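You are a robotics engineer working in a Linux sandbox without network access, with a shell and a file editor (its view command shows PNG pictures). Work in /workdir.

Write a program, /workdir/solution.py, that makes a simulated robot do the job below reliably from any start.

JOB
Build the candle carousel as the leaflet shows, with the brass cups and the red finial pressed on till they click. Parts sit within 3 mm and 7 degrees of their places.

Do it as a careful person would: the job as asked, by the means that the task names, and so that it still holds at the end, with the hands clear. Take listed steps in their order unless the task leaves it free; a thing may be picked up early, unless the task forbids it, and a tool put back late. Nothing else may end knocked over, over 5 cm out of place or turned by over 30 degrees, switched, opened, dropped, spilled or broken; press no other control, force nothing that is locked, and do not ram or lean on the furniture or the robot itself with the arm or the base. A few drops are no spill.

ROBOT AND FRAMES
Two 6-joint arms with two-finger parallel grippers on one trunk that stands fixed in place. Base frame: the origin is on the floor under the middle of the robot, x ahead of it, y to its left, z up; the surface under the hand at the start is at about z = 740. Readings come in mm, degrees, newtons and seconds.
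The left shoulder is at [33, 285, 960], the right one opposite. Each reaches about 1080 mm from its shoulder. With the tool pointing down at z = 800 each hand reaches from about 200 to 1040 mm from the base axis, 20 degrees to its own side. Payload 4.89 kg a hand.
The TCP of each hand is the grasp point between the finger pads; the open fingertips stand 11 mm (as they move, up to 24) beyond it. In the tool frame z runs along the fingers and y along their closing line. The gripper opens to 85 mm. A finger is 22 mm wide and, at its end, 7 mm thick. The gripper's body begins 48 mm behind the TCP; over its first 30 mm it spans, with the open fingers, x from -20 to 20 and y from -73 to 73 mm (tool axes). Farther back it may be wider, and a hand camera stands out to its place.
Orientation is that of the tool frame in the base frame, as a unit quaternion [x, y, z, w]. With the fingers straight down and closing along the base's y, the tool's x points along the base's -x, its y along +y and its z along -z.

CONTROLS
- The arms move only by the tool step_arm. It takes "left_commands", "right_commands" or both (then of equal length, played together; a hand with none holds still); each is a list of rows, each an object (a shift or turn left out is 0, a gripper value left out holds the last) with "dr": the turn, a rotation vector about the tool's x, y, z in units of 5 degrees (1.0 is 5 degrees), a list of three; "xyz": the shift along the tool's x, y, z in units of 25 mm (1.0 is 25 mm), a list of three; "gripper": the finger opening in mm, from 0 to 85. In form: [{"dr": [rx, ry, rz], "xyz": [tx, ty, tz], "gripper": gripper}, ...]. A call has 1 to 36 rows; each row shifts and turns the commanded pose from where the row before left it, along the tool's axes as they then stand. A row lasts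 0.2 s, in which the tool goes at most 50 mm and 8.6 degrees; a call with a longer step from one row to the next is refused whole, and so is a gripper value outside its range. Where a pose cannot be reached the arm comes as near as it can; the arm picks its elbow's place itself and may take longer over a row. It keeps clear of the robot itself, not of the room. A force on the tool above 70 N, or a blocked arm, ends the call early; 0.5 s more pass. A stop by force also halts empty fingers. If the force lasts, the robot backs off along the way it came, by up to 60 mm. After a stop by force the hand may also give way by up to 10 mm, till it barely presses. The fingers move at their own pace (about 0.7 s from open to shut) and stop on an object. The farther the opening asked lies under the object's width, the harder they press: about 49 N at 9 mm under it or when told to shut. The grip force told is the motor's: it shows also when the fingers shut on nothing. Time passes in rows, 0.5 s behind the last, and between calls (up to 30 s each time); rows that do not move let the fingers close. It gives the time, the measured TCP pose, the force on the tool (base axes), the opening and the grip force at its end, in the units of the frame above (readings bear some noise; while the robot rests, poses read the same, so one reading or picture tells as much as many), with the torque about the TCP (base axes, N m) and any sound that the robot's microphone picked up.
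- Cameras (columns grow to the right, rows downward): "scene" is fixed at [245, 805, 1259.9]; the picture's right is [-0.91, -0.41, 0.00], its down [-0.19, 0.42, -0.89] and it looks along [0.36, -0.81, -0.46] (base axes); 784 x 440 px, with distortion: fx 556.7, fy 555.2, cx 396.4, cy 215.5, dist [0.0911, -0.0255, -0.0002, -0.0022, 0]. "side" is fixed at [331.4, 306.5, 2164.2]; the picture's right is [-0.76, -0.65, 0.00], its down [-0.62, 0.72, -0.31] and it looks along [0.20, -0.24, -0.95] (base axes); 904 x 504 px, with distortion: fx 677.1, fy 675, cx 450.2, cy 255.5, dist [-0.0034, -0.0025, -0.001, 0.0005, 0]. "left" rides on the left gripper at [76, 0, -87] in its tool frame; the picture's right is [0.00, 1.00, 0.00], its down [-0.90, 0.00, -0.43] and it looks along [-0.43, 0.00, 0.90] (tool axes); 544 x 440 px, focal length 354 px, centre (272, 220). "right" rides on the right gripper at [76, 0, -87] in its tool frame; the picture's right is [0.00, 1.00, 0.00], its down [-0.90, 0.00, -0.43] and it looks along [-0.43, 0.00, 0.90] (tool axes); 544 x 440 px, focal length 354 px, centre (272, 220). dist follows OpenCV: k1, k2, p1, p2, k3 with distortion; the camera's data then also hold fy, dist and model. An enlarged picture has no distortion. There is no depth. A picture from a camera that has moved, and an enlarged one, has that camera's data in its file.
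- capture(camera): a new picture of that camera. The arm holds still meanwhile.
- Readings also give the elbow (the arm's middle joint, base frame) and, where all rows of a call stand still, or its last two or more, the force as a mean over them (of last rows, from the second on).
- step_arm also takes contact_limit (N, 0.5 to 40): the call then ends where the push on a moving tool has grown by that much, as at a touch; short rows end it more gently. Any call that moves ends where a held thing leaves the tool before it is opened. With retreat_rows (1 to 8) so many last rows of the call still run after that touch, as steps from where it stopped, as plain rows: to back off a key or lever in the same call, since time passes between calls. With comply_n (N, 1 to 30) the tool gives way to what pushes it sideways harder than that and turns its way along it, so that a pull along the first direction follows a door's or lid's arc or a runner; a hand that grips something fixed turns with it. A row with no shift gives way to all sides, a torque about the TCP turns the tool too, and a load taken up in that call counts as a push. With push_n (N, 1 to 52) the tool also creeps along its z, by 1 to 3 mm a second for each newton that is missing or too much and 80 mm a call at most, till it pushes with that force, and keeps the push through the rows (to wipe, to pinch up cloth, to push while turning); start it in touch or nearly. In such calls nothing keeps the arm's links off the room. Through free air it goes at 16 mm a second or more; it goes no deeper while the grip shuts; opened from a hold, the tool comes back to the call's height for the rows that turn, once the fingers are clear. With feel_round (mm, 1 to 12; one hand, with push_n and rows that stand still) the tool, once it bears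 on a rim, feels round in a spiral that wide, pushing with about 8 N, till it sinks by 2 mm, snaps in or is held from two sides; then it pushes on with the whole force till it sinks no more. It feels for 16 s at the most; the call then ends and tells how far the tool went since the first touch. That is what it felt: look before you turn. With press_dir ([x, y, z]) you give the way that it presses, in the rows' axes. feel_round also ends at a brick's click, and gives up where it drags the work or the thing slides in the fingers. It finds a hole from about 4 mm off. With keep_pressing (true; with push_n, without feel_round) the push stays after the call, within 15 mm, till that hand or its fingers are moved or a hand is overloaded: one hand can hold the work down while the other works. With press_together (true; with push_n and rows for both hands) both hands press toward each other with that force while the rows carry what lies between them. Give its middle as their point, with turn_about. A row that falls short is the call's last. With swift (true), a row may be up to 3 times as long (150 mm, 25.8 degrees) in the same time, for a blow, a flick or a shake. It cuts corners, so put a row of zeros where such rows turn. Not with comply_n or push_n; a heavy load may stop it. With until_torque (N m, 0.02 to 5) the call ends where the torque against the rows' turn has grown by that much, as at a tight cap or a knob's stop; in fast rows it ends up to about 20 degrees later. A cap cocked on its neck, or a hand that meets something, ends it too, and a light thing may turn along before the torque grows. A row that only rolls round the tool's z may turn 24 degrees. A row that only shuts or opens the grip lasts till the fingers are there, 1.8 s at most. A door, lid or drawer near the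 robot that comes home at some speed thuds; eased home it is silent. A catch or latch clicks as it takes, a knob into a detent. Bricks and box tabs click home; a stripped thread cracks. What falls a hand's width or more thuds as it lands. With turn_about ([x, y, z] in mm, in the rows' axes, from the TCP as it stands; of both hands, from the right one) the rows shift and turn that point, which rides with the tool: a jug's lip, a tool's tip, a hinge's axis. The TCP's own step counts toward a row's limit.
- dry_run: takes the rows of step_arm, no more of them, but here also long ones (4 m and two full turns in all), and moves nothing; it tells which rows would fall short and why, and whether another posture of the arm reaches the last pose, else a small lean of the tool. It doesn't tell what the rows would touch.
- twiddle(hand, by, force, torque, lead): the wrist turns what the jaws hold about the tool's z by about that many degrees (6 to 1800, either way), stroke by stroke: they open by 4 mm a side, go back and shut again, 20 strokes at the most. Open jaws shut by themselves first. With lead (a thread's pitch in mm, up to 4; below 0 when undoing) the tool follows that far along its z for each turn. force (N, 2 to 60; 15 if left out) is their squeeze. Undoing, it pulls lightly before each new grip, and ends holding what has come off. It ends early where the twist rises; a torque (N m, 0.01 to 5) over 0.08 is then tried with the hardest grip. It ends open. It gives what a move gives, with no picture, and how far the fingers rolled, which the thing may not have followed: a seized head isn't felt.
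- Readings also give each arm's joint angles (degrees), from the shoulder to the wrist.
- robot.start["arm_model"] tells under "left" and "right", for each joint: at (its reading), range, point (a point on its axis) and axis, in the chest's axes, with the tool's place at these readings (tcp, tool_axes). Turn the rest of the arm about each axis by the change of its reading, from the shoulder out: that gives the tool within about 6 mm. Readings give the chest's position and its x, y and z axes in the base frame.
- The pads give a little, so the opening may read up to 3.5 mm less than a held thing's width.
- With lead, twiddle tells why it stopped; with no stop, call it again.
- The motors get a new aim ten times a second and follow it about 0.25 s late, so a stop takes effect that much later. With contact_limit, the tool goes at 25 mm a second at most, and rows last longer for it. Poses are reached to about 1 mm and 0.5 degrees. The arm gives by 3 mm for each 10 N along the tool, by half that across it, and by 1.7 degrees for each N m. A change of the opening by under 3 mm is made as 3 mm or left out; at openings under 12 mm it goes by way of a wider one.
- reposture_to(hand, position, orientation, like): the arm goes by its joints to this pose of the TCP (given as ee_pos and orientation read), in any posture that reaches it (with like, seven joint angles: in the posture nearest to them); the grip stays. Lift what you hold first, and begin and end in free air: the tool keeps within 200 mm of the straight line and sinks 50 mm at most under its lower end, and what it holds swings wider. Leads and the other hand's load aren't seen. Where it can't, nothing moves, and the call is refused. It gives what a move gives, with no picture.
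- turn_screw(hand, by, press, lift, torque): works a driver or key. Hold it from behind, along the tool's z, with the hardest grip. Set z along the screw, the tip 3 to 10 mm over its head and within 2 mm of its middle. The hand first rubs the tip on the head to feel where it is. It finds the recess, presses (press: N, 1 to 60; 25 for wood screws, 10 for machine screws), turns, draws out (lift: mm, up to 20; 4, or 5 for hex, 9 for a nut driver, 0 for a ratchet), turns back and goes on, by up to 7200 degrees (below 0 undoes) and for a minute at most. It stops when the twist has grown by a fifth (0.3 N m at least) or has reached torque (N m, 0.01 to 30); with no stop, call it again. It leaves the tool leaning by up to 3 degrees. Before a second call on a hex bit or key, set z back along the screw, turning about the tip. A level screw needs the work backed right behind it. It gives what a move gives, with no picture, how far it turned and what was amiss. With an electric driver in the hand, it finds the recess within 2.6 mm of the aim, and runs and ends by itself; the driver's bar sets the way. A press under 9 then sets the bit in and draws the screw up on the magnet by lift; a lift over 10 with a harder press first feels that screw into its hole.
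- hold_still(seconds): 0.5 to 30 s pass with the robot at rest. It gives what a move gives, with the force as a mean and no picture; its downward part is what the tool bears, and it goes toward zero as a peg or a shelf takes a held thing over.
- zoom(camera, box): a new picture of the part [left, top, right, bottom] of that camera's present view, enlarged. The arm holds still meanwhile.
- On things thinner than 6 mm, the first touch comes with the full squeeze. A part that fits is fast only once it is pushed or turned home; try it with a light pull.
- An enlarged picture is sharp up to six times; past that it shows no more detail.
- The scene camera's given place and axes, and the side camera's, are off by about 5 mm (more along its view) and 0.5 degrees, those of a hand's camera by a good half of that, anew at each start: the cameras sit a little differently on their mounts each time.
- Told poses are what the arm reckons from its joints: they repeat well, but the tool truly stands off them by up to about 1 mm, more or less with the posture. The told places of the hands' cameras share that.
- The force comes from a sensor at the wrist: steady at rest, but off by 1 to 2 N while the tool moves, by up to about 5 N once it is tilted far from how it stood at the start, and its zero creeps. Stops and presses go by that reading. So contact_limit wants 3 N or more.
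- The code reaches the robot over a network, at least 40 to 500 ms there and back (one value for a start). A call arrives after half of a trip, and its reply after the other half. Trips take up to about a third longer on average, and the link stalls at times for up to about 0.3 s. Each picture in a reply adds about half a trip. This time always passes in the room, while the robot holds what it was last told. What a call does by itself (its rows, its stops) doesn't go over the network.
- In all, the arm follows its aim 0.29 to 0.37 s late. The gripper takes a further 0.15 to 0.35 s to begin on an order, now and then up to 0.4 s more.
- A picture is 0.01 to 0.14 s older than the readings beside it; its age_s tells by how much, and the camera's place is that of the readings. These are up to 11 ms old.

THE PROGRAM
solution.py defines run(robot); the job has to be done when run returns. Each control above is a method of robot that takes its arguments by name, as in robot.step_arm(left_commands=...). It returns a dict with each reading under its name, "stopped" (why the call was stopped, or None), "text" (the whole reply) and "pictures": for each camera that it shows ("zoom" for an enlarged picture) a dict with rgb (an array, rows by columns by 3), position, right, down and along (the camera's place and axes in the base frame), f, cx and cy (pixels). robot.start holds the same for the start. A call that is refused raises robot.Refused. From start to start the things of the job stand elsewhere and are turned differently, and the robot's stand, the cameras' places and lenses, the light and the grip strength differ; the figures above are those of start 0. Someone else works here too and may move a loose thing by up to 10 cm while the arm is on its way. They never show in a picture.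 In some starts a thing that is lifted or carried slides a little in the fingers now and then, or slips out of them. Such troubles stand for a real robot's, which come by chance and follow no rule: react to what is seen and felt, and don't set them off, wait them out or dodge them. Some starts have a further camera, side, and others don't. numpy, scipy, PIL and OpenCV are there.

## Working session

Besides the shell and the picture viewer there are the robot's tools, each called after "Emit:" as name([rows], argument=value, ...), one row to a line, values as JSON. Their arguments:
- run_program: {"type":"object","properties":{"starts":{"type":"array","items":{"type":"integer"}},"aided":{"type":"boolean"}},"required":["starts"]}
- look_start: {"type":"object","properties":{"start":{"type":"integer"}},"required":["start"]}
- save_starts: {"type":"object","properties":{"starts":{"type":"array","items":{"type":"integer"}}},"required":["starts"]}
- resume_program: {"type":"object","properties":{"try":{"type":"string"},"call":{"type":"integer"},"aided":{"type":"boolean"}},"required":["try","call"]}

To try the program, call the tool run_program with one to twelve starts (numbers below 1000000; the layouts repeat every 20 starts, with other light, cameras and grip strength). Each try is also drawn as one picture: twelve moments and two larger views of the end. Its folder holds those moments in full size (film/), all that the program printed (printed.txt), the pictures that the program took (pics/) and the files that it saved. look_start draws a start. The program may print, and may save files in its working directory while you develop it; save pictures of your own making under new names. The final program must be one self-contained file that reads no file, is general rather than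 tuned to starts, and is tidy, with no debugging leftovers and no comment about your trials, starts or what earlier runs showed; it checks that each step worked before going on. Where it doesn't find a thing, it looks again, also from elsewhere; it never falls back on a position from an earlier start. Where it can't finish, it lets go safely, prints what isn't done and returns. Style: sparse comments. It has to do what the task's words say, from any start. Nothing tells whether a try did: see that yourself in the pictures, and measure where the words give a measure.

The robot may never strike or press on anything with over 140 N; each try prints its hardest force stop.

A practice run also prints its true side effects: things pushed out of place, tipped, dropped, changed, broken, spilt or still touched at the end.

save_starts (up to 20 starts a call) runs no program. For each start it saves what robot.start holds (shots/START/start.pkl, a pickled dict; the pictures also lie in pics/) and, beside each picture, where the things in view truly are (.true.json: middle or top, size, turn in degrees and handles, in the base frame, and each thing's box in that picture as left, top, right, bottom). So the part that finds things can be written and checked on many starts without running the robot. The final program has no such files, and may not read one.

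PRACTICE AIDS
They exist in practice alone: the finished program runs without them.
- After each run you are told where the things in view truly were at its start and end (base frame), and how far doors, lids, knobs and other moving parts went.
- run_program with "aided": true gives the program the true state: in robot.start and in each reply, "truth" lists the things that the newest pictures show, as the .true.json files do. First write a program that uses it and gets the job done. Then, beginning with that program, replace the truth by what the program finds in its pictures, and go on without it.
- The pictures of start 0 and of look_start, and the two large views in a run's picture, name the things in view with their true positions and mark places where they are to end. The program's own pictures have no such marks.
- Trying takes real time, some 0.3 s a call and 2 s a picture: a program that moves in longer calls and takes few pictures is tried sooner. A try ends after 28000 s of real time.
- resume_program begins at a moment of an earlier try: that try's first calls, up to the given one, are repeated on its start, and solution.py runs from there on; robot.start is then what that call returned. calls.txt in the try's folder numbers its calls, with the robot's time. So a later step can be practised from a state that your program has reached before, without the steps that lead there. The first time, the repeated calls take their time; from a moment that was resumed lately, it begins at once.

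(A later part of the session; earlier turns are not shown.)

```bash
cd /workdir; sed -n 1,260p src/j_task.py
```

```text
# ---------------------------------------------------------------- the job

OPENING, SQUEEZE, PUSH = 16.0, 10.0, 55.0
SEEN, SURE = 0.45, 0.7
SETBACKS, MOST_STEPS = 12, 120
CONTENTS = {LEAFLET: 2, BASE: 1, FAN: 1, TURNTABLE: 1, CLOCK: 1, BLOCK: 1, CANDLE: 3, TREE: 3, CUP: 3,
            FINIAL: 1, COLUMN: 1, BEARING: 1, DOME: 1}
SURVEY = {"left": [(560, 130), (790, 130), (790, 420), (560, 420)], "right": [(560, -200), (790, -200)]}
SURVEY_SHIFTS = np.array([(0, 0), (-40, 60), (-150, -20), (30, -60), (-100, -130), (-200, 90)])


def viewpoint(point, distance, yaw, lean=0.0):
    """The tool's pose from which the camera has the point in the middle of its picture."""
    tool = turn(z=yaw) @ turn(y=lean) @ DOWN
    return moved(tool, point - carry(tool @ CAMERA_ON_TOOL, (0, 0, distance)))


def extent(kind):
    return max(2 * kind.radius, 0.8 * kind.height) + 45


def sits(kind, pose, seat, within=2.8):
    miss = inverse(seat) @ pose
    twist = wrap(heading(miss[:3, 0]), kind.period) if kind.period else 0
    return np.linalg.norm(miss[:3, 3]) < within and angle_between(miss[:3, 2], UP) < 5 and abs(twist) < 5


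class Bench:
    """The arms, and what is known of the things on the table."""

    def __init__(self, robot):
        self.robot, self.arms = robot, [Arm(robot, side) for side in ("left", "right")]
        self.things, self.busy, self.views = [], list(self.arms), []
        self.surveys, self.setbacks, self.sought = 0, 0, set()

    def every(self, kind):
        return [thing for thing in self.things if thing.kind is kind]

    def fitted(self, *kinds):
        return [thing for thing in self.things if thing.host and thing.kind in (kinds or STEPS)]

    def bodies(self, *without):
        return [(thing.kind.solids, thing.pose) for thing in self.things if thing not in without]

    def space(self, arm, *without):
        return Space(arm, [thing for thing in self.things if thing not in without])

    def forget(self, things):
        self.things = [thing for thing in self.things if thing not in things]

    @property
    def base(self):
        if not self.every(BASE):
            raise Trouble("the base is not in sight")
        return self.every(BASE)[0]

    @property
    def twist(self):
        """How far the turntable stands turned from its place in the leaflet."""
        return sum(wrap(heading((inverse(TURNTABLE.seats[0]) @ disc.local)[:3, 0]), 120)
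                   for disc in self.fitted(TURNTABLE))

    # ------------------------------------------------------------ getting about

    def go(self, arm, goal, gap=None):
        """Takes the hand to the goal. After a setback things may stand elsewhere, so it comes down by feel."""
        *way, goal = self.space(arm).route(goal, max(arm.gap, gap or 0))
        pace = 25 if arm.load else 40
        if self.setbacks and (way[-1] - goal)[2, 3] > 10:
            arm.move(*way, gap=gap, pace=pace)
            if arm.feel(goal, 12, 5):
                raise Blocked(f"the {arm.side} hand met something on its way down")
            way = []
        arm.move(*way, goal, gap=gap, pace=pace)

    def park(self, arm):
        side = np.sign(arm.chain.points[0, 1])
        self.go(arm, pointing((380, 35 + side * 515, 360), side * 20))
        self.busy.remove(arm)

    def use(self, arm):
        for other in [other for other in self.busy if other is not arm]:
            self.park(other)
        self.busy = [arm]
        return arm

    def handiest(self, point):
        return min(self.arms, key=lambda arm: np.linalg.norm(point - arm.chain.points[0]) - 80 * (arm in self.busy))

    def step_aside(self, arm, tool, gap=None):
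        """Goes above and beside a pose, for a view from another angle."""
        space = self.space(arm)
        poses = [arm.within_reach(raised(tool, up) @ shift(y=y)) for up in (40, 80, 130, 0) for y in (-55, 55)]
        self.go(arm, max(poses, key=lambda pose: min(space.room([pose], gap or arm.gap, True), 18)), gap)

    def circle(self, arm, point, size, stations, count):
        """Up to count views of a point, from those stations (distance, yaw, lean) that have room."""
        views, space, ahead = [], self.space(arm), arm.outward(shift(*point))
        for distance, yaw, lean in stations:
            poses = (viewpoint(point, distance + more, ahead + yaw + twist, lean)
                     for more in (0, 50, -30, 120) for twist in (0, -25, 25))
            pose = next((pose for pose in poses if space.room([pose], 85) >= ROOMY), None)
            if pose is not None and len(views) < count:
                self.go(arm, pose, 85)
                views.append(arm.look(point, size))
        return views

    def look_round(self, point, size, distance, lean):
        stations = [(distance, yaw, tilt) for tilt in (lean, lean + 20) for yaw in (-100, 0, 100, 155, -155)]
        return self.circle(self.use(self.handiest(point)), point, size, stations, 3)

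    # ------------------------------------------------------------ looking

    def survey(self):
        """Looks over the table from above, each time from other places."""
        aside = SURVEY_SHIFTS[self.surveys % len(SURVEY_SHIFTS)]
        self.surveys, self.views, self.sought = self.surveys + 1, [], set()
        for arm in sorted(self.arms, key=lambda arm: arm not in self.busy):
            self.use(arm)
            for spot in SURVEY[arm.side] + aside:
                self.go(arm, arm.within_reach(viewpoint(np.r_[spot, 0], 485, 0, 15)), 85)
                self.views.append(arm.look())
        before = [base.pose for base in self.every(BASE)]
        self.recognise()
        if before and apart(before[0], self.base.pose) > 3:
            self.orient(self.look_round(self.base.middle, 235, 320, 0), self.base, *self.fitted(TURNTABLE))

    def recognise(self):
        """Lists anew what the last survey shows; what has been fitted stays with the base."""
        views = [view.calibrate(view.arm.mount, view.arm.level) for view in self.views]
        known = []
        for kind, count in CONTENTS.items():
            count -= len(self.fitted(kind))
            found = find(views, kind, count, known, 0.3 if kind.host else 0.15) if count else []
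            if kind is BASE and self.every(BASE):
                base = self.base
                shifted = found and apart(found[0].pose, base.pose) > 8
                if shifted:
                    base.pose = moved(base.pose, (found[0].pose - base.pose)[:3, 3] * [1, 1, 0])
                showing = [view for view in views if view.inside(view.pixels(base.middle), 30)]
                self.orient(showing, *([base] if shifted else []), *self.fitted(TURNTABLE))
                found = [base] + self.fitted()
            elif not kind.host and self.surveys > 1:
                unseen = [old for old in self.every(kind) if all(apart(new.pose, old.pose) > 120 for new in found)]
                found = (unseen + found)[:count]
            known += found
        self.things = known

    def orient(self, views, *discs):
        """Refines the poses of the base or the turntable by their pegs and what stands on these."""
        for disc in discs if views else ():
            riders = [thing for thing in self.fitted(TREE, CUP) if thing.host is disc]
            solids = [Lathe(solid.colour, solid.profile, thing.local[:3, 3])
                      for thing in riders for solid in thing.kind.solids]
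            shape = replace(disc.kind, solids=disc.kind.solids + solids, period=360 if riders else 120)
            others = self.bodies(disc, *riders) + [body for view in views for body in view.load]
            pose, _ = measure(views, shape.core, disc.pose, others, search=6, height=0.1)
            pose, fit = measure(views, shape, best_turn(views, shape, pose, others), others, height=0.1)
            if fit.support > SEEN:
                disc.pose = pose

    def inspect(self, arm, thing, earlier=(), **unsure):
        """Looks at a thing from where the arm is and refines its pose; gives the view."""
        view = arm.look(thing.middle, extent(thing.kind))
        pose, fit = measure([view, *earlier], thing.kind, thing.pose, self.bodies(thing) + view.load, **unsure)
        if fit.support < SEEN:
            raise Trouble(f"the {thing.kind.name} is not where it was")
        thing.pose = pose
        return view

    def study(self, thing, known):
        """Looks at a supposed part from three sides and finds how it lies; tells whether it is there."""
        kind, others = thing.kind, [(other.kind.solids, other.pose) for other in known]
        views = self.look_round(thing.middle, extent(kind) + 100, 230, 0)
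        places = thing.middle + np.mgrid[-28:29:2, -28:29:2, -28:29:2].reshape(3, -1).T
        for other in known:
            places = places[(np.linalg.norm(places - other.middle, axis=1) > 14) & (places[:, 2] > 4)]

        def support(pose):
            if any(clash(Thing(kind, pose), other) for other in known) or carry(pose, kind.cloud)[:, 2].min() < -4:
                return 0.0
            fits = [measure([view], kind, pose, others, height=0.1)[1] for view in views]
            return sum(fit.support * fit.count for fit in fits) / (sum(fit.count for fit in fits) + 20)

        if len(views) < 2:
            return False
        poses = [measure(views, kind, raised(thing.pose, up), others, search=8, height=3, tilt=3, spin=8)[0]
                 for up in (0, -14)]
        if max(map(support, poses)) < SURE:
            poses += measure_anyhow(views, kind, places, others)
        thing.pose = max(poses, key=lambda pose: support(pose) + pose[2, 2] / 50)
        return support(thing.pose) > SEEN

    def seek(self, kind):
        """Studies the likeliest places of the survey till all loose parts of a kind are made sure of."""
        self.sought.add(kind)
        known = [thing for thing in self.things if thing.host or thing.kind is not kind]
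        missing = CONTENTS[kind] - len(self.fitted(kind))
        supposed = find(self.views, kind, missing + 3, known, 0.1)
        self.things = known + supposed
        for thing in supposed:
            if missing and self.study(thing, known):
                known, missing = known + [thing], missing - 1
        self.things = known

    def review(self):
        """Looks round the carousel; gives the parts that most views don't show in their places."""
        votes, top = Counter(), max(thing.cloud[:, 2].max() for thing in self.fitted())
        for view in self.look_round(carry(self.base.pose, UP * top / 2), 220 + top / 3, 260 + top / 2, -15):
            self.orient([view], self.base, *self.fitted(TURNTABLE))
            for thing in self.fitted(TREE, CANDLE, COLUMN, FAN):
                seat = thing.host.pose @ thing.kind.seats[thing.seat]
                pose, fit = measure([view], thing.kind, seat, self.bodies(thing), search=2, height=0.2, tilt=1)
                within = 2.0 if thing.kind is TREE else 2.8  # a tree can jam aslant on its peg
                if fit.count > 25:
                    votes[thing] += 1 if fit.support > SEEN and sits(thing.kind, pose, seat, within) else -1
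        return [thing for thing, vote in votes.items() if vote < 0]

    def calibrate(self, arm):
        """Feels the base's height, then finds how the camera sits from several views of it."""
        self.use(arm)
        base = self.base
        ahead = arm.outward(base.pose)
        self.go(arm, arm.within_reach(viewpoint(carry(base.pose, UP * BASE_TOP), 300, ahead)), 85)
        self.inspect(arm, base, search=20, height=5)
        base.pose = raised(base.pose, -base.pose[2, 3])
        top = carry(base.pose, UP * BASE_TOP)

        spots = [carry(base.pose @ turn(z=60) @ seat, UP * finger_reach(0)) for seat in thirds(52, BASE_TOP)]
        spot = min(spots, key=lambda spot: np.linalg.norm(spot - arm.chain.points[0]))
        touch = pointing(spot, ahead + wrap(heading(spot - top) - ahead, 180))
        self.go(arm, raised(touch, 20), 0)
        if not arm.sink(35, 4, 2):
            raise Trouble("the base's top wasn't felt")
        arm.press(3)
        rise = (arm.tool - touch)[2, 3]
        arm.relevel(rise)
        arm.move(raised(arm.aim, 50), rest=0)

        stations = (400, 0, 0), (260, 0, 0), (260, -115, 0), (260, 115, 0), (330, 0, -22), (330, 0, 22)
        views = self.circle(arm, top, 235, stations, 6)
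        mount = camera_mount(views, base.pose) if len(views) >= 4 else None
        pose, fit = measure(views, BASE, base.pose, self.bodies(base), search=8, height=0.01)
        if mount is None or fit.support < 0.6:
            arm.relevel(-rise)
            raise Trouble("the views of the base don't agree")
        arm.mount, base.pose = mount, pose
        self.orient(views, base)

    def check_hold(self, arm):
        """Looks how the load sits in the fingers; a slide straight down is the likeliest change."""
        kind, held = arm.load.kind, arm.held
        view = arm.look(carry(arm.tool @ held, UP * kind.height / 2), extent(kind))

        def attempt(straight, down=0, tilt=0):
            def slid(x):
                return shift(x[0], x[1], down + x[2]) @ turn(y=tilt + x[3]) @ held @ turn(z=x[4])
```

```bash
cd /workdir; cat src/e_measure.py; cat dev/pics.py; sed -n 1,110p runs/031_start16239/calls.txt | awk '{printf "%s %s %s | ", $1,$2,$4}'
```

```text
# ---------------------------------------------------------------- measuring

def nudged(pose, x):
    """The pose shifted by x[:3] and turned about its origin by x[3:], in base axes."""
    return spun(moved(pose, x[:3]), *x[3:6])


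def outline_scores(view, solids, pose, others, reach=1):
    """How well an outline lies on the picture's edges at each shift, on pixels of about a millimetre or more."""
    shrink = view.coarseness(carry(pose, solids[0].centre))
    _, uv, normals, rim = view.trace(solids, pose, others, spacing=2.0 * shrink)
    scores = shift_scores(view.edge_maps(shrink), (uv + 0.5) / shrink - 0.5, normals, rim, reach)
    return scores * len(uv) / (len(uv) + 10)


def best_turn(views, kind, pose, others=()):
    """The pose turned about its own axis so that its marks match the pictures."""
    def match(twist):
        score = sum(outline_scores(view, kind.marks, pose @ turn(z=twist), others).max() for view in views)
        return score * (1 - abs(twist) / 1000)

    return pose @ turn(z=max(np.arange(-kind.period / 2, kind.period / 2, 150 / kind.radius), key=match))


def measure(views, kind, pose, others=(), search=0.0, height=0.7, tilt=0.1, spin=None):
    """Refines a part's pose; height, tilt and spin say how unsure these are."""
    if spin is None:
        spin = 3.0 if kind.period else 0.01
    prior = [5, 5, height, tilt, tilt, spin]
    fit = fit_body(views, kind.solids, lambda x: nudged(pose, x), prior, search, others)
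    return nudged(pose, fit.x), fit


def measure_lying(views, kind, pose, others, search):
    """As measure, for a part on its side that may point either way and rest at any of its tilts."""
    middle, level = carry(pose, UP * kind.height / 2) * [1, 1, 0], carry(pose, kind.cloud)[:, 2].min()
    reach, best = int(search * views[0].scale(middle)) + 1, (pose, 0.0)
    for tilt, ahead in product(kind.lies, heading(pose[:3, 2]) + np.array([0, 180])):
        poses = [moved(kind.resting(tilt, ahead + yaw, level), middle) for yaw in range(-30, 31, 10)]
        start = max(poses, key=lambda p: sum(outline_scores(view, kind.solids, p, others, reach).max()
                                             for view in views))
        fitted, fit = measure(views, kind, start, others, search, height=2, tilt=3, spin=12)
        best = max(best, (fitted, fit.support), key=lambda option: option[1])
    return best


def measure_anyhow(views, kind, places, others):
    """Likely poses of a part that may lean any way and whose middle is at one of the places."""
    centre, core, starts = places.mean(0), kind.core, []
    steps = [np.round((view.pixels(places) - view.pixels(centre)) / view.coarseness(centre)).astype(int)
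             for view in views]
    count = int(np.clip(core.height * 5, 150, 600))
    for index in range(count):
        axis = turn(z=137.5 * index) @ turn(y=np.degrees(np.arccos(1 - (2 * index + 1) / count)))
        pose, total = shift(*centre) @ axis @ shift(z=-core.height / 2), 0
        for view, step in zip(views, steps):
            reach = np.abs(step).max()
            total = total + outline_scores(view, core.solids, pose, [], reach)[tuple(step.T[::-1] + reach)]
        starts.append((total.max(), moved(pose, places[total.argmax()] - centre)))
    for _, pose in sorted(starts, key=lambda start: -start[0])[:10]:
        for _ in range(2):
            pose, _ = measure(views, core, pose, others, height=4, tilt=8, spin=8)
        if kind.period:
            pose, _ = measure(views, kind, best_turn(views, kind, pose, others), others, height=2, tilt=2)
        yield pose


def grain(view, points):
    """The wood's grain at a grid of points, evened out for light."""
    image = np.log(view.sample(view.opponent, view.pixels(points))[..., 0] + 10)
    return cv2.GaussianBlur(image, (0, 0), 1) - cv2.GaussianBlur(image, (0, 0), 6)


def patch_offset(patch, area):
    """Where a patch lies in a larger area, from its middle; None if that is unclear."""
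    scores = cv2.matchTemplate(area, patch, cv2.TM_CCOEFF_NORMED)
    row, column = np.unravel_index(scores[1:-1, 1:-1].argmax(), np.subtract(scores.shape, 2))
    s = scores[row:row + 3, column:column + 3]
    twist = (s[2, 2] + s[0, 0] - s[0, 2] - s[2, 0]) / 4
    bend = -np.array([[s[1] @ [1, -2, 1], twist], [twist, s[:, 1] @ [1, -2, 1]]])
    if s[1, 1] < 0.7 or np.linalg.eigvalsh(bend)[0] < 0.001:
        return None
    slope = np.array([s[1, 2] - s[1, 0], s[2, 1] - s[0, 1]]) / 2
    return np.array([column, row]) + 1 - len(scores) // 2 + np.linalg.solve(bend, slope)


def camera_mount(views, base):
    """How the camera sits on the hand, such that all views agree on the base's grain; or None."""
    steps = np.arange(-200, 201) / 2
    grid = carry(base, np.stack([*np.meshgrid(steps, steps), np.full((401, 401), BASE_TOP)], -1))
    spots = [(i, j) for i in range(75, 326, 25) for j in range(75, 326, 25)
             if 60 < np.hypot(i - 200, j - 200) < 132]

    def mounted(x):
        return [view.calibrate(frame(turn(*x[3:])[:3, :3], x[:3]), view.arm.level) for view in views]

    def misses(x):
        places = np.array([view.on_level(uv, BASE_TOP) for view, uv in zip(mounted(x), pixels)])
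        return (places - places.mean(0))[..., :2].ravel()

    x = np.zeros(6)
    for reach in (44, 24):
        images, matches = [grain(view, grid) for view in mounted(x)], []
        for i, j in spots:
            offsets = [patch_offset(images[0][i - 20:i + 21, j - 20:j + 21],
                                    image[i - reach:i + reach + 1, j - reach:j + reach + 1]) for image in images]
            if all(offset is not None for offset in offsets):
                matches.append([view.pixels(grid[i, j] + base[:3, :2] @ offset / 2)
                                for view, offset in zip(views, offsets)])
        if len(matches) < 8:
            return None
        pixels = np.swapaxes(matches, 0, 1)
        x = least_squares(misses, x, loss="soft_l1", f_scale=0.2).x
    return frame(turn(*x[3:])[:3, :3], x[:3]) if np.median(np.abs(misses(x))) < 0.3 else None
exec(open('/workdir/dev/lib.py').read())
import json
from PIL import Image
def pic(run,i):
    f=glob.glob(f'/workdir/runs/{run}/pics/{i:03d}_*.json')[0]
    d=json.load(open(f)); d={k:(np.array(v) if isinstance(v,list) else v) for k,v in d.items()}
    d['rgb']=np.array(Image.open(f[:-4]+'png').convert('RGB')); return d
1 1.3 step_arm | 2 3.9 step_arm | 3 5.2 step_arm | 4 10.1 step_arm | 5 14.7 step_arm | 6 14.8 capture | 7 18.4 step_arm | 8 18.4 capture | 9 22.4 step_arm | 10 22.5 capture | 11 26.1 step_arm | 12 26.3 capture | 13 29.7 step_arm | 14 33.9 step_arm | 15 34.0 capture | 16 37.6 step_arm | 17 37.6 capture | 18 71.7 step_arm | 19 71.8 zoom | 20 73.2 step_arm | 21 75.7 step_arm | 22 79.9 step_arm | 23 80.0 capture | 24 83.7 step_arm | 25 83.8 capture | 26 88.9 step_arm | 27 90.2 step_arm | 28 91.3 step_arm | 29 96.1 step_arm | 30 96.2 capture | 31 99.8 step_arm | 32 99.9 capture | 33 104.0 step_arm |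 34 104.1 capture | 35 107.7 step_arm | 36 107.8 capture | 37 133.3 step_arm | 38 134.6 step_arm | 39 135.7 step_arm | 40 141.5 step_arm | 41 148.6 step_arm | 42 149.7 step_arm | 43 149.8 zoom | 44 151.2 step_arm | 45 153.7 step_arm | 46 158.8 step_arm | 47 158.9 capture | 48 162.6 step_arm | 49 162.8 capture | 50 166.9 step_arm | 51 168.2 step_arm | 52 169.3 step_arm | 53 174.5 step_arm | 54 174.6 capture | 55 178.3 step_arm | 56 178.3 capture | 57 182.4 step_arm | 58 182.5 capture | 59 186.1 step_arm | 60 186.2 capture | 61 216.3 step_arm | 62 217.6 step_arm | 63 218.7 step_arm | 64 224.4 step_arm | 65 231.5 step_arm | 66 232.6 step_arm | 67 232.7 zoom | 68 234.1 step_arm | 69 236.6 step_arm | 70 241.7 step_arm | 71 241.7 capture | 72 245.4 step_arm | 73 245.5 capture | 74 250.6 step_arm | 75 251.9 step_arm | 76 253.0 step_arm | 77 258.9 step_arm | 78 259.0 capture | 79 262.3 step_arm | 80 262.4 capture | 81 266.5 step_arm | 82 266.6 capture | 83 270.3 step_arm | 84 270.4 capture | 85 303.7 step_arm | 86 305.0 step_arm | 87 306.1 step_arm | 88 311.9 step_arm | 89 318.9 step_arm | 90 320.1 step_arm | 91 320.1 zoom | 92 321.5 step_arm | 93 324.1 step_arm | 94 329.7 step_arm | 95 329.8 capture | 96 333.5 step_arm | 97 333.6 capture | 98 337.4 step_arm | 99 338.7 step_arm | 100 339.8 step_arm | 101 345.9 step_arm | 102 346.0 capture | 103 349.8 step_arm | 104 349.9 capture | 105 353.9 step_arm | 106 354.0 capture | 107 357.6 step_arm | 108 357.7 capture | 109 391.0 step_arm | 110 392.3 step_arm | 
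```

```bash
cd /workdir; sed -n 260,621p src/j_task.py
```

```text
            prior = [*((0.2, 0.3, 5, 0.2) if straight else (3, 0.3, 4, 4)), 1.5 if kind.period else 0.01]
            fit = fit_body([view], kind.solids, lambda x: view.tool @ slid(x), prior, 10, self.bodies())
            return fit.support - 0.06 * (not straight) - abs(tilt) / 300, slid(fit.x)

        attempts = [attempt(True), attempt(False)]
        if max(support for support, _ in attempts) < 0.6:
            attempts += [attempt(straight, down) for straight in (True, False) for down in (6, 12)]
            attempts += [attempt(False, tilt=tilt) for tilt in range(-32, 33, 8) if tilt]
        support, held = max(attempts, key=lambda attempt: attempt[0])
        if support < SEEN:
            raise Trouble(f"the {kind.name} is askew in the fingers")
        change, arm.held = np.linalg.norm(carry(held, kind.cloud) - carry(arm.held, kind.cloud), axis=1), held
        return change.max() > 1.2


class Builder(Bench):
    def __init__(self, robot):
        super().__init__(robot)
        self.uncalibrated, self.area = self.arms[::-1], None
        self.lost, self.reviewed, self.failed_grips = True, False, []
        self.mishaps = Trouble, ValueError, robot.Refused  # ValueError: a fit without a solution

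    # ------------------------------------------------------------ taking up and putting down

    def promising(self, arm, tool):
        """Whether the wrist has some turn to spare there, and such a grip hasn't failed twice."""
        failures = sum(np.linalg.norm((tool - failed)[:3] * [50, 50, 50, 1]) < 12 for failed in self.failed_grips)
        return failures < 2 and all(arm.links(spun(tool, z=spare)) is not None for spare in (-3, 3))

    def choose(self, things, goal=None, without=()):
        """The grip on one of the things that leaves the most room; None if there is none."""
        for opening, ways in ((OPENING, grips), (7, grips), (9, rough_grips)):
            options = []
            for arm, thing in product(self.arms, things):
                delivers = goal is None or arm.links(pointing(goal[:3, 3] + 100 * UP, arm.outward(goal))) is not None
                space = self.space(arm, thing, *without)
                far = np.linalg.norm((thing.pose[:3, 3] - arm.chain.points[0])[:2])
                for rank, pinches in enumerate(ways(thing)):
                    before = len(options)
                    for tool, width in pinches:
                        grip = Grip(arm, thing, inverse(thing.pose) @ tool, width, min(round(width + opening), 85))
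                        room = space.room(grip.approach, grip.gap)
                        cost = 12 * rank + 30 * (not delivers) + far / 100 + arm.twist(tool) / 60
                        if room > 0.5 + opening / 8 and self.promising(arm, tool):
                            options.append((min(room, 15) - cost, grip))
                    if len(options) > before:
                        break
            for _, grip in sorted(options, key=lambda option: -option[0])[:8]:
                with suppress(Trouble):
                    self.space(grip.arm, *without).route(grip.approach[-1], grip.gap)
                    return grip
        return None

    def obstacles(self, thing, spared):
        """Parts that bar a grip on the thing and come away without force, undoing as few steps as possible."""
        near = [other for other in self.things if other.kind.host and other not in (thing, *spared)
                and not (other.host and other.kind.clicks) and apart(other.pose, thing.pose) < 250]
        stages = {other: STEPS.index(other.kind) if other.host else len(STEPS) for other in near}
        for stage in sorted(set(stages.values()), reverse=True):
            away = sorted((other for other in near if stages[other] >= stage), key=stages.get, reverse=True)
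            grip = self.choose([thing], without=away)
            if grip:
                return [other for other in away if Space(grip.arm, [other]).room(grip.approach, grip.gap) < 3] or away
        return []

    def set_aside(self, thing, spared=()):
        """Puts a part on a free spot, after what stands on it or bars the way to it."""
        while riders := [other for other in self.things if other.host is thing]:
            self.set_aside(max(riders, key=lambda rider: rider.middle[2]), spared)
        while not (grip := self.choose([thing])):
            obstacles = self.obstacles(thing, spared)
            if not obstacles or len(spared) > 3:
                raise Trouble(f"there is no room to grip the {thing.kind.name}")
            self.set_aside(obstacles[0], (thing, *spared))
        self.set_down(self.take(grip))

    def take(self, grip, lift=True):
        arm, thing = self.use(grip.arm), grip.thing
        name, unsure = thing.kind.name, dict(tilt=1.5, spin=8) if thing.tilt > 3 else {}
        self.failed_grips.append(grip.tool)
        self.step_aside(arm, hover(thing, grip.tool), grip.gap)
        view = self.inspect(arm, thing, search=14, height=3, **unsure)
        self.go(arm, hover(thing, grip.tool))
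        self.inspect(arm, thing, [view], search=6, height=3, **unsure)
        arm.move(hover(thing, grip.tool), rest=0)
        if arm.feel(grip.tool, 5, 5):
            raise Trouble(f"the fingers met something at the {name}")
        arm.grip(grip.width - SQUEEZE)
        if not max(grip.width - 8, 4) < arm.gap < grip.width + 3:
            raise Trouble(f"the {name} is not between the fingers")
        if arm.gap < grip.width - 2:
            arm.grip(arm.gap - SQUEEZE)
        with suppress(Trouble):
            self.inspect(arm, thing, search=4, **unsure)
        self.failed_grips.clear()
        self.things.remove(thing)
        thing.local, thing.host = thing.pose, None
        arm.load, arm.held, arm.width = thing, inverse(arm.tool) @ thing.pose, arm.gap
        if lift:
            arm.move(raised(arm.aim, max(25, thing.kind.lead + 12)), pace=8, rest=0)  # clear of any peg
        return arm

    def let_go(self, arm):
        thing, arm.load = arm.load, None
        thing.pose = arm.tool @ arm.held
        self.things.append(thing)
        arm.grip(arm.width + OPENING)
        arm.move(hover(thing, arm.aim), pace=12)

    def resting_places(self, arm):
        """Tool poses that put the load on a free spot, as upright as the grip allows; the best first."""
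        kind, space = arm.load.kind, self.space(arm)
        for tilt in (0, *kind.lies[:1], 180):
            rolls = (kind.resting(tilt) @ turn(z=roll) for roll in range(360 if tilt in kind.lies else 1))
            stance, options = min(rolls, key=lambda pose: (pose @ inverse(arm.held))[2, 2]), []
            for spot in self.area if (stance @ inverse(arm.held))[2, 2] < -0.4 else ():
                free = space.distance(spot[None] + 20 * UP, 230) - (kind.height / 2 if tilt else kind.radius)
                reach = max(np.linalg.norm((spot - other.chain.points[0])[:2]) for other in self.arms)
                for yaw in range(0, 360, 30) if free > 30 else ():
                    tool = shift(*spot) @ turn(z=yaw) @ stance @ inverse(arm.held)
                    cost = apart(tool, arm.aim) / 30 + max(reach - 800, 0) / 10 + arm.twist(tool) / 30
                    options.append((min(free, 130) / 4 - cost, tool))
            for _, tool in sorted(options, key=lambda option: -option[0])[:200]:
                regrips = [pose for pose, _ in next(grips(Thing(kind, tool @ arm.held)), [])[:1]] if tilt else []
                needed = [raised(pose, up) for pose in [tool] + regrips for up in (3, 50)]
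                if space.room(needed, arm.width + OPENING) > 12:
                    yield tool

    def set_down(self, arm):
        tool = next(self.resting_places(arm), arm.load.pose @ inverse(arm.held))
        place = tool @ arm.held
        try:
            self.go(arm, raised(tool, 15))
        except Trouble:
            if not arm.emptied:
                self.area = self.area[np.linalg.norm(self.area - place[:3, 3], axis=1) > 150]
            raise
        with suppress(Trouble):
            if self.check_hold(arm):
                arm.move(raised(place @ inverse(arm.held), 15))
        arm.sink(25, 4, 1.2)
        self.let_go(arm)

    # ------------------------------------------------------------ fitting

    def lookout(self, arm, tool):
        """A pose above the given one from which the camera sees past the load."""
        kind = arm.load.kind
        return arm.within_reach(raised(tool, max(kind.lead + 60, 110 - kind.tips))
                                @ shift(x=-40 if kind.radius < 30 else -55))

    def best_seat(self, arm, host, seat):
        """The seat turned so that the hand has the most room; None if this grip won't do."""
        kind, space = arm.load.kind, self.space(arm)

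        def worth(seat):
            tool = host.pose @ seat @ inverse(arm.held)
            room = min(space.room([raised(tool, up) for up in (0, 30, 60)], arm.width + OPENING),
                       2 * space.room([self.lookout(arm, tool)], arm.width, True))
            return min(room, 15) - arm.twist(tool) / 40 if room > 2 else -np.inf

        best = max((seat @ turn(z=yaw) for yaw in np.arange(0, 360, kind.period or 15)), key=worth)
        return best if arm.held[2, 2] < -0.99 and worth(best) > -np.inf else None

    def insert(self, arm, host, seat):
        """Slides the load onto its seat, trying a little aside where it stands on the rim."""
        kind = arm.load.kind

        def goal():
            return host.pose @ seat @ inverse(arm.held)

        self.go(arm, self.lookout(arm, goal()))
        self.inspect(arm, self.base, search=10, height=0.2)
        if host is not self.base:
            view = self.inspect(arm, host, search=4, height=0.2)
            if kind is TREE:
                self.orient([view], host)
        self.check_hold(arm)
        for aside in ((0, 0), (2, 0), (-2, 0), (0, 1.5), (0, -1.5), (4, 0), (-4, 0)):
            self.go(arm, raised(goal(), kind.lead + 8) @ shift(*aside))
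            if self.check_hold(arm):
                arm.move(raised(goal(), kind.lead + 8) @ shift(*aside))
            arm.snapped = False
            arm.sink(kind.lead + 11, 4, 1.5)
            arm.press(8)
            if arm.snapped or (arm.tool - goal())[2, 3] < min(kind.lead - 4, 6):
                if kind.clicks:
                    arm.press(PUSH)
                return
            arm.move(raised(goal(), kind.lead + 8) @ shift(*aside), pace=5, rest=0)
        raise Trouble(f"the {kind.name} does not go on")

    def press_home(self, arm, thing):
        """Presses on the top of a part with the fingers nearly shut."""
        top, space = carry(thing.pose, UP * (thing.kind.height + finger_reach(12) + 6)), self.space(arm, thing)
        tools = [pointing(top, arm.outward(thing.pose) + wrap(yaw)) for yaw in range(0, 360, 15)]
        above = max(tools, key=lambda tool: min(space.room([raised(tool, -18)], 12), 15) - arm.twist(tool) / 40)
        self.go(arm, above, 12)
        if arm.sink(24, 4, 1.5):
            arm.press(PUSH)
        arm.move(hover(thing, arm.aim), pace=8)
        if not arm.snapped:
            raise Trouble(f"the {thing.kind.name} does not click")

    def confirm(self, arm, thing, seat):
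        """Looks whether a part that was just let go sits in its place, if need be twice."""
        for again in (False, True):
            if again:
                self.step_aside(arm, arm.aim)
            thing.pose = seat
            with suppress(Trouble):
                self.inspect(arm, thing, search=5, height=0.2, tilt=1)
                if sits(thing.kind, thing.pose, seat):
                    return
        raise Trouble(f"the {thing.kind.name} does not sit in its place")

    def fill(self, things, host, index):
        """Takes one of the things up and fits it, or else puts it down for a better grip."""
        grip = self.choose(things, host.pose)
        if grip is None:
            return self.set_aside(things[0])
        arm, thing, kind = self.take(grip), grip.thing, grip.thing.kind
        seat = None if index is None else self.best_seat(arm, host, kind.seats[index])
        if seat is None:
            return self.set_down(arm)
        self.insert(arm, host, seat)
        if arm.snapped:
            thing.host, thing.seat = host, index
        self.let_go(arm)
        if not arm.snapped:
            self.confirm(arm, thing, host.pose @ kind.seats[index])
            if kind.clicks:
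                self.press_home(arm, thing)
        thing.local, thing.host, thing.seat = kind.seats[index], host, index
        self.setbacks, self.reviewed = 0, False

    def align(self, turntable):
        """Turns the turntable back by one of its trees, or takes off what bars the way to them."""
        grip, above = self.choose(self.fitted(TREE)), self.fitted(FAN) + self.fitted(COLUMN)
        if grip is None and above:
            return self.set_aside(above[0])
        if grip is None:
            raise Trouble("there is no room to turn the turntable")
        arm, tree = self.take(grip, lift=False), grip.thing
        steps = np.linspace(0, -np.clip(self.twist, -25, 25), 8)
        arm.move(*(turntable.pose @ turn(z=step) @ inverse(turntable.pose) @ arm.aim for step in steps))
        turntable.pose = spun(turntable.pose, z=steps[-1])
        self.let_go(arm)
        tree.local, tree.host = TREE.seats[tree.seat], turntable

    def put_right(self):
        """Reviews the work. Whatever is out of place counts as loose again."""
        if astray := self.review():
            self.forget(astray + [thing for thing in self.things if thing.host in astray])
            raise Trouble("out of place: " + ", ".join(thing.kind.name for thing in astray))
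        tolerance = 2 + 1.5 * len(self.fitted(COLUMN, FAN)) + self.setbacks / 2
        self.reviewed = len(self.fitted(TREE)) < 3 or abs(self.twist) < tolerance
        if not self.reviewed:
            self.align(*self.fitted(TURNTABLE))

    # ------------------------------------------------------------ keeping on

    def clear(self):
        """Frees the hands and lifts them out of the work."""
        for arm in self.busy:
            arm.send([STILL] * 3)
            if arm.emptied:
                arm.load = None
            if not arm.load and arm.gap > 2 and arm.reading("finger_force") > 5:
                arm.grip(arm.gap + OPENING)
            if arm.aim[2, 3] < 300:
                arm.move(arm.within_reach(raised(arm.aim, 50)), pace=10, rest=0)
            if arm.load:
                self.set_down(arm)

    def take_stock(self):
        """Makes sure that all is found, and notes spots among the parts, where the table is known to go on."""
        self.recognise()
        for kind, count in CONTENTS.items():
            if len(self.every(kind)) < (count if kind.host else 1) and self.surveys < 4:
                raise Trouble(f"a {kind.name} is not in sight")
        parts = [thing for thing in self.things if thing.kind.host] + [self.base]
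        planes = ConvexHull(np.concatenate([thing.cloud[::9, :2] for thing in parts])).equations
        grid = np.mgrid[380:800:30, -400:420:30, 0:1].reshape(3, -1).T
        self.area = grid[(grid[:, :2] @ planes[:, :2].T + planes[:, 2]).max(1) < 25]

    def vacancy(self):
        """The kind, host and seat that come next in the leaflet."""
        for kind in STEPS:
            hosts = [self.base] if kind.host is BASE else self.fitted(kind.host)
            for host, index in product(hosts, range(len(kind.seats))):
                if not any(thing.host is host and thing.seat == index for thing in self.fitted(kind)):
                    return kind, host, index

    def next_step(self):
        if self.lost:
            self.clear()
            self.survey()
            self.lost = False
        if self.uncalibrated:
            self.calibrate(self.uncalibrated[0])
            self.uncalibrated, self.setbacks = self.uncalibrated[1:], 0
            return
        if self.area is None:
            self.take_stock()
        kind, host, index = self.vacancy()
        loose = [thing for thing in self.things if thing.kind.host and not thing.host]
        strays = [thing for thing in loose if np.linalg.norm(thing.middle[:2] - self.base.pose[:2, 3]) < BASE.radius]
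        first = max(strays, key=lambda thing: thing.middle[2]).kind if strays else kind
        things = [thing for thing in strays or loose if thing.kind is first]
        doubtful = self.setbacks > (2 if strays else 0) or not strays and kind in (COLUMN, FAN, FINIAL)
        if self.setbacks and first not in self.sought:
            self.seek(first)
        elif doubtful and not self.reviewed and self.fitted(TREE):
            self.put_right()
        elif self.fitted(COLUMN) and STEPS.index(kind) < STEPS.index(COLUMN):
            self.set_aside(self.fitted(COLUMN)[0])
        elif not things:
            raise Trouble(f"no loose {kind.name} is in sight")
        else:
            self.fill(things, host, index if first is kind else None)

    def build(self):
        """Works through the steps, with a fresh look after each trouble."""
        for _ in range(MOST_STEPS):
            if self.fitted(FINIAL) or self.setbacks > SETBACKS:
                break
            try:
                self.next_step()
            except self.mishaps as trouble:
                print(f"Looking again: {trouble}")
                self.lost, self.reviewed = True, False
                self.setbacks += 4 if isinstance(trouble, Blocked) else 1

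    def finish(self):
        """Empties the hands, takes a last look, draws the arms back and tells what is missing."""
        with suppress(*self.mishaps):
            self.clear()
        for arm in self.busy:
            with suppress(*self.mishaps):
                if arm.load:
                    arm.sink(arm.aim[2, 3], 4, 2)
                    self.let_go(arm)
        with suppress(*self.mishaps):
            if self.fitted(FINIAL):
                self.forget(self.review())
        for arm in list(self.busy):
            with suppress(*self.mishaps):
                self.park(arm)
        for kind in STEPS:
            missing = CONTENTS[kind] - len(self.fitted(kind))
            if missing:
                print(f"Not in place: {missing} x {kind.name}")
        if abs(self.twist) > 7:
            print(f"Not in place: the turntable is turned by {self.twist:.0f} degrees")


def run(robot):
    builder = Builder(robot)
    builder.build()
    builder.finish()
```

```bash
cd /workdir; cat src/d_vision.py; cat dev/lib.py; ls runs/031_start16239/pics | head -60 | tr '\n' ' '
```

```text
# ---------------------------------------------------------------- vision

FOCAL, WIDTH, HEIGHT = 354.0, 544, 440
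EDGE_CONTRAST = 0.03
GREY = (-0.5, -0.7), (-0.05, -0.09), (0.05, 0.08)
COLOURS = {  # lowest tints, highest tints, softness
    "red": ((0.4, -0.5), (3, 1), (0.3, 0.2)),
    "green": ((-3, -0.2), (-0.4, 1), (0.3, 0.2)),
    "brass": ((-0.12, 0.38), (0.4, 3), (0.1, 0.2)),
    "pine": ((-0.04, 0.065), (0.22, 0.48), (0.04, 0.07)),
    "white": GREY, "steel": GREY}


def camera_pose(picture):
    u, _, vt = np.linalg.svd(np.stack([picture[k] for k in ("right", "down", "along")], 1))
    return frame(u @ vt, picture["position"])


class View:
    """One picture of a hand's camera, with the table's top at z = 0."""

    def __init__(self, picture, arm, gap):
        self.picture, self.arm, self.gap, self.rgb = picture, arm, gap, picture["rgb"]
        self.f, self.middle = picture["f"], np.array([picture["cx"], picture["cy"]]) - 0.5
        self.holding = [(arm.load.kind.solids, arm.held)] if arm.load else []
        self.calibrate(arm.mount, arm.level)

    def calibrate(self, mount, level):
        """mount is the camera's true pose in its told one, level the table's told height."""
        told = shift(z=-level) @ camera_pose(self.picture)
        self.tool, self.pose = told @ inverse(CAMERA_ON_TOOL), told @ mount
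        self.gripper = (finger_solids(round(self.gap)), self.tool)
        self.load = [(solids, self.tool @ held) for solids, held in self.holding]
        return self

    @property
    def eye(self):
        return self.pose[:3, 3]

    @property
    def projection(self):
        lens = np.array([[self.f, 0, self.middle[0]], [0, self.f, self.middle[1]], [0, 0, 1]])
        return lens @ inverse(self.pose)[:3]

    def pixels(self, points):
        q = carry(inverse(self.pose), points)
        return self.f * q[..., :2] / np.maximum(q[..., 2:], 1.0) + self.middle

    def on_level(self, uv, z):
        """The points at height z that these pixels show."""
        rays = np.c_[(uv - self.middle) / self.f, np.ones(len(uv))] @ self.pose[:3, :3].T
        return self.eye + rays * (z - self.eye[2]) / rays[:, 2:]

    def inside(self, uv, margin=3):
        return np.all((uv > margin) & (uv < np.array(self.rgb.shape[1::-1]) - 1 - margin), -1)

    def scale(self, point):
        """Pixels to the millimetre at that point."""
        return self.f / max(carry(inverse(self.pose), point)[2], 1.0)

    def coarseness(self, point):
        return max(1, round(self.scale(point)))

    def sample(self, image, uv):
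        uv = np.asarray(uv, np.float32)
        return cv2.remap(image, uv[..., 0], uv[..., 1], cv2.INTER_LINEAR,
                         borderMode=cv2.BORDER_REPLICATE)

    @cached_property
    def opponent(self):
        """Brightness and two stressed colour differences."""
        mix = np.array([[1 / 3, 1 / 3, 1 / 3], [1.3, -1.3, 0], [0.6, 0.6, -1.2]], np.float32)
        return cv2.GaussianBlur(self.rgb.astype(np.float32) @ mix.T, (0, 0), 0.9)

    @cached_property
    def tints(self):
        """Red over green and green over blue, measured against the table's own."""
        logs = np.log(cv2.GaussianBlur(self.rgb.astype(np.float32), (0, 0), 0.8) + 12)
        tints = logs[..., :2] - logs[..., 1:]
        uv = self.pixels(np.mgrid[350:800:10, -350:450:10, 0:1].reshape(3, -1).T)
        u, v = uv[self.inside(uv)].astype(int).T
        return tints - np.median(tints[v, u][self.unmasked([self.gripper])[v, u] > 0], 0)

    def coloured(self, colour):
        """How well each pixel matches a colour, 0 to 1."""
        low, high, soft = np.array(COLOURS[colour], np.float32)
        return np.clip(np.minimum(self.tints - low, high - self.tints) / soft + 0.5, 0, 1).prod(2)

    def unmasked(self, bodies):
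        """1 where a pixel shows none of the bodies."""
        mask = np.ones(self.rgb.shape[:2], np.float32)
        for solids, pose in bodies:
            for solid in solids:
                corners = cv2.convexHull(self.pixels(carry(pose, solid.corners)).round().astype(np.int32))
                cv2.fillConvexPoly(mask, corners, 0)
        return cv2.erode(mask, np.ones((5, 5)))

    @lru_cache(maxsize=16)
    def edge_maps(self, shrink):
        """Edge strength, 0 to 1, for eight directions of the normal."""
        image = cv2.resize(self.opponent, None, fx=1 / shrink, fy=1 / shrink,
                           interpolation=cv2.INTER_AREA)
        level = cv2.GaussianBlur(image[..., 0], (0, 0), 2)[..., None] + 25
        gx, gy = (cv2.Scharr(image, -1, *order) / (32 * level) for order in ((1, 0), (0, 1)))
        across = [np.linalg.norm(gx * np.cos(a) + gy * np.sin(a), axis=2).astype(np.float32)
                  for a in np.arange(8) * np.pi / 8]
        maps = [np.maximum(across[k] - across[k - 4], 0) ** 2 for k in range(8)]
        return [cv2.GaussianBlur(m / (m + (1.3 * EDGE_CONTRAST) ** 2), (0, 0), 0.7) for m in maps]

    def trace(self, solids, pose, others=(), spacing=5.0):
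        """The visible edges of a body: their rows, pixels, normals and rim flags."""
        eye = carry(inverse(pose), self.eye)
        step = spacing / self.scale(carry(pose, solids[0].centre))
        rows = np.concatenate([solid.outline(eye, step) for solid in solids])
        rows = rows[self.inside(self.pixels(carry(pose, rows[:, :3])))]
        lifted = carry(pose, rows[:, :3] + 0.1 * rows[:, 6:9])
        rows = rows[~hidden(lifted, self.eye, [(solids, pose), self.gripper, *others])]
        uv = self.pixels(carry(pose, rows[:, :3]))
        along = unit(self.pixels(carry(pose, rows[:, :3] + 0.01 * rows[:, 3:6])) - uv)
        return rows, uv, along[:, ::-1] * [1, -1], rows[:, 9] > 0

    def nearest_edges(self, uv, normals, reach):
        """For each pixel, the offset along its normal of the best edge, and its strength."""
        steps = np.arange(-int(2 * reach) - 3, int(2 * reach) + 4) / 2
        line = uv[:, None] + normals[:, None] * steps[:, None]
        side = (normals[:, ::-1] * [1.5, -1.5])[:, None]
        colours = sum(self.sample(self.opponent, line + k * side) for k in (-1, 0, 1)) / 3
        slope = np.linalg.norm(colours[:, 2:] - colours[:, :-2], axis=2)
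        slope /= colours[..., 0].mean(1, keepdims=True) + 25
        before, here, after, steps = slope[:, :-2], slope[:, 1:-1], slope[:, 2:], steps[2:-2]
        strength = here ** 2 / (here ** 2 + EDGE_CONTRAST ** 2) * ((here >= before) & (here > after))
        best = np.arange(len(uv)), np.argmax(strength * np.exp(-(steps / reach) ** 2), 1)
        bend = np.minimum(before - 2 * here + after, -1e-9)[best]
        return steps[best[1]] + np.clip((before - after)[best] / bend, -1, 1) / 4, strength[best]

    def best_shift(self, uv, normals, rim, reach):
        """The shift in pixels that lays an outline best on the picture's edges."""
        shrink = 2 if reach > 12 else 1
        scores = shift_scores(self.edge_maps(shrink), (uv + 0.5) / shrink - 0.5, normals, rim,
                              int(np.ceil(reach / shrink)))
        peak = np.unravel_index(scores.argmax(), scores.shape)
        return (np.array(peak[::-1]) - len(scores) // 2) * shrink


def shift_scores(maps, uv, normals, rim, reach):
    scores = np.zeros((2 * reach + 1, 2 * reach + 1), np.float32)
    bins = np.round(np.arctan2(normals[:, 1], normals[:, 0]) * 8 / np.pi).astype(int) % 8
    weights = np.where(rim, 1.0, 0.6)
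    height, width = maps[0].shape
    for (u, v), k, weight in zip(np.round(uv).astype(int) - reach, bins, weights):
        left, top = max(u, 0), max(v, 0)
        right, bottom = min(u + 2 * reach + 1, width), min(v + 2 * reach + 1, height)
        if left < right and top < bottom:
            scores[top - v:bottom - v, left - u:right - u] += weight * maps[k][top:bottom, left:right]
    return scores / max(weights.sum(), 1)


@dataclass
class Fit:
    """support is the share of the count outline points that lie on edges."""
    x: np.ndarray
    support: float
    count: int


def fit_edges(scene, x, prior, reaches=(6, 4, 2.5, 2)):
    """Refines parameters x; scene(x) lists (view, solids, pose, other bodies).

    Outlines may swell a little all round, so that blur isn't taken for nearness.
    """
    x, weight = np.array(x, float), 1 / np.r_[prior, 0.08] ** 2
    for reach in reaches:
        items = scene(x)
        rows, uv, normals, rim = zip(*(view.trace(*body) for view, *body in items))
        if sum(map(len, rows)) < 12:
            return Fit(x, 0.0, 0)
        found = [item[0].nearest_edges(a, b, reach) for item, a, b in zip(items, uv, normals) if len(a)]
        offsets, strength = (np.concatenate(column) for column in zip(*found))
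        uv, normals, rim = (np.concatenate(column) for column in (uv, normals, rim))
        slopes = []
        for *nudge, swell in np.eye(len(x) + 1) * 0.02:
            nudged = [view.pixels(carry(pose, r[:, :3] + swell * r[:, 9:] * r[:, 6:9]))
                      for (view, _, pose, _), r in zip(scene(x + nudge), rows)]
            slopes.append(np.sum((np.concatenate(nudged) - uv) * normals, 1) / 0.02)
        slopes, change = np.array(slopes), np.zeros(len(x) + 1)
        kind = np.where(rim, 1.0, 0.6)
        for _ in range(8):
            miss = offsets - change @ slopes
            trust = 0.25 * kind * strength / (1 + (miss / (0.35 * reach)) ** 2) ** 2
            normal = (slopes * trust) @ slopes.T + np.diag(weight)
            change = np.linalg.solve(normal, (slopes * trust) @ offsets - weight * np.r_[x, 0])
        x = x + change[:-1]
    support = np.sum(kind * strength * (np.abs(miss) < 1.5)) / kind.sum()
    return Fit(x, float(support), len(miss))


def fit_body(views, solids, posed, prior, search, others=()):
    """Fits posed(x) to the views, first trying shifts of up to search mm in the first."""
    x, view = np.zeros(len(prior)), views[0]
    rows, uv, normals, rim = view.trace(solids, posed(x), others)
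    if search and len(rows) >= 12:
        points = rows[:, :3]
        reach = min(search * view.scale(carry(posed(x), points.mean(0))), 160)
        wanted = view.best_shift(uv, normals, rim, reach)
        slopes = np.array([(view.pixels(carry(posed(nudge), points)) - uv).ravel() / 0.02
                           for nudge in np.eye(len(x)) * 0.02])
        x = np.linalg.solve(slopes @ slopes.T / len(points) + np.diag(4 / np.square(prior)),
                            slopes @ np.tile(wanted, len(points)) / len(points))
    return fit_edges(lambda x: [(v, solids, posed(x), others) for v in views], x, prior)


import pickle,sys,glob,types,time
sys.path.insert(0,'/workdir')
from mosaic import mosaic
exec(compile(''.join(open(f).read() for f in sorted(glob.glob('/workdir/src/[a-y]_*.py'))),'/workdir/v/all.py','exec'))
open('/workdir/v/all.py','w').write(''.join(open(f).read() for f in sorted(glob.glob('/workdir/src/[a-y]_*.py'))))
np.set_printoptions(suppress=True,precision=2,linewidth=170)
def fake(side,mount=np.eye(4),level=740.): return types.SimpleNamespace(side=side,mount=mount,level=level,load=None)
def draw(v,bodies,others=(),gamma=0.75):
    im=(255*(v.rgb/255.)**gamma).astype(np.uint8)
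    for solids,pose in bodies:
        p,uv,n,rim=v.trace(solids,pose,others)
        for a,r in zip(uv,rim): cv2.circle(im,tuple(np.round(a*16).astype(int)),10,(0,255,255) if r else (255,0,255),-1,cv2.LINE_AA,4)
    return im
from tools_load import truth,start
NAMES={'carousel base':BASE,'steel bearing':BEARING,'white turntable':TURNTABLE,'wooden fir tree':TREE,'brass candle cup':CUP,'small red candle':CANDLE,'turned column':COLUMN,'fan wheel':FAN,'red finial':FINIAL,'candle block':BLOCK,'clear dome':DOME,'clock head':CLOCK,'carousel leaflet':LEAFLET}
def true_pose(t):
    k=NAMES[t['name']]; c=np.array(t['centre'])-[0,0,740]
    if k is LEAFLET: return shift(c[0]-96.5,c[1],0)
    if k is CLOCK: return shift(c[0],c[1],0)
    if k is FINIAL and t['tilt']>45: return shift(*c)@turn(z=t['yaw']+180)@turn(y=t['tilt'])@shift(z=-17.5)
    return shift(c[0],c[1],t['foot_top_z'][0]-740)@turn(z=t['yaw']+{BASE:90,TURNTABLE:30}.get(k,0))
def load(run):
    d=glob.glob(f'/workdir/runs/{int(run):03d}_*')[0]
    return pickle.load(open(d+'/log.pkl','rb'))
def view_of(d,mount=None,level=None):
    return View(d['picture'],fake(d['side'],d['mount'] if mount is None else mount,d['level'] if level is None else level),d['gap'])
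KINDS={k.name:k for k in (BASE,BEARING,TURNTABLE,TREE,CUP,CANDLE,COLUMN,FAN,FINIAL,BLOCK,LEAFLET,DOME,CLOCK)}
def loadp(name): return pickle.load(open(f'/workdir/runs/{name}/log.pkl','rb'))
def bodies_of(d,skip=None): return [(KINDS[n].solids,p) for n,p,_ in d['things']]
000_left.json 000_left.png 000_right.json 000_right.png 000_scene.json 000_scene.png 000_side.json 000_side.png 008_left.json 008_left.png 010_left.json 010_left.png 013_left.json 013_left.png 015_left.json 015_left.png 019_right.json 019_right.png 022_right.json 022_right.png 025_zoom.json 025_zoom.png 030_right.json 030_right.png 032_right.json 032_right.png 039_left.json 039_left.png 041_left.json 041_left.png 044_left.json 044_left.png 046_left.json 046_left.png 056_zoom.json 056_zoom.png 061_right.json 061_right.png 063_right.json 063_right.png 069_left.json 069_left.png 072_left.json 072_left.png 074_left.json 074_left.png 076_left.json 076_left.png 085_zoom.json 085_zoom.png 089_right.json 089_right.png 092_right.json 092_right.png 098_left.json 098_left.png 100_left.json 100_left.png 102_left.json 102_left.png 
```

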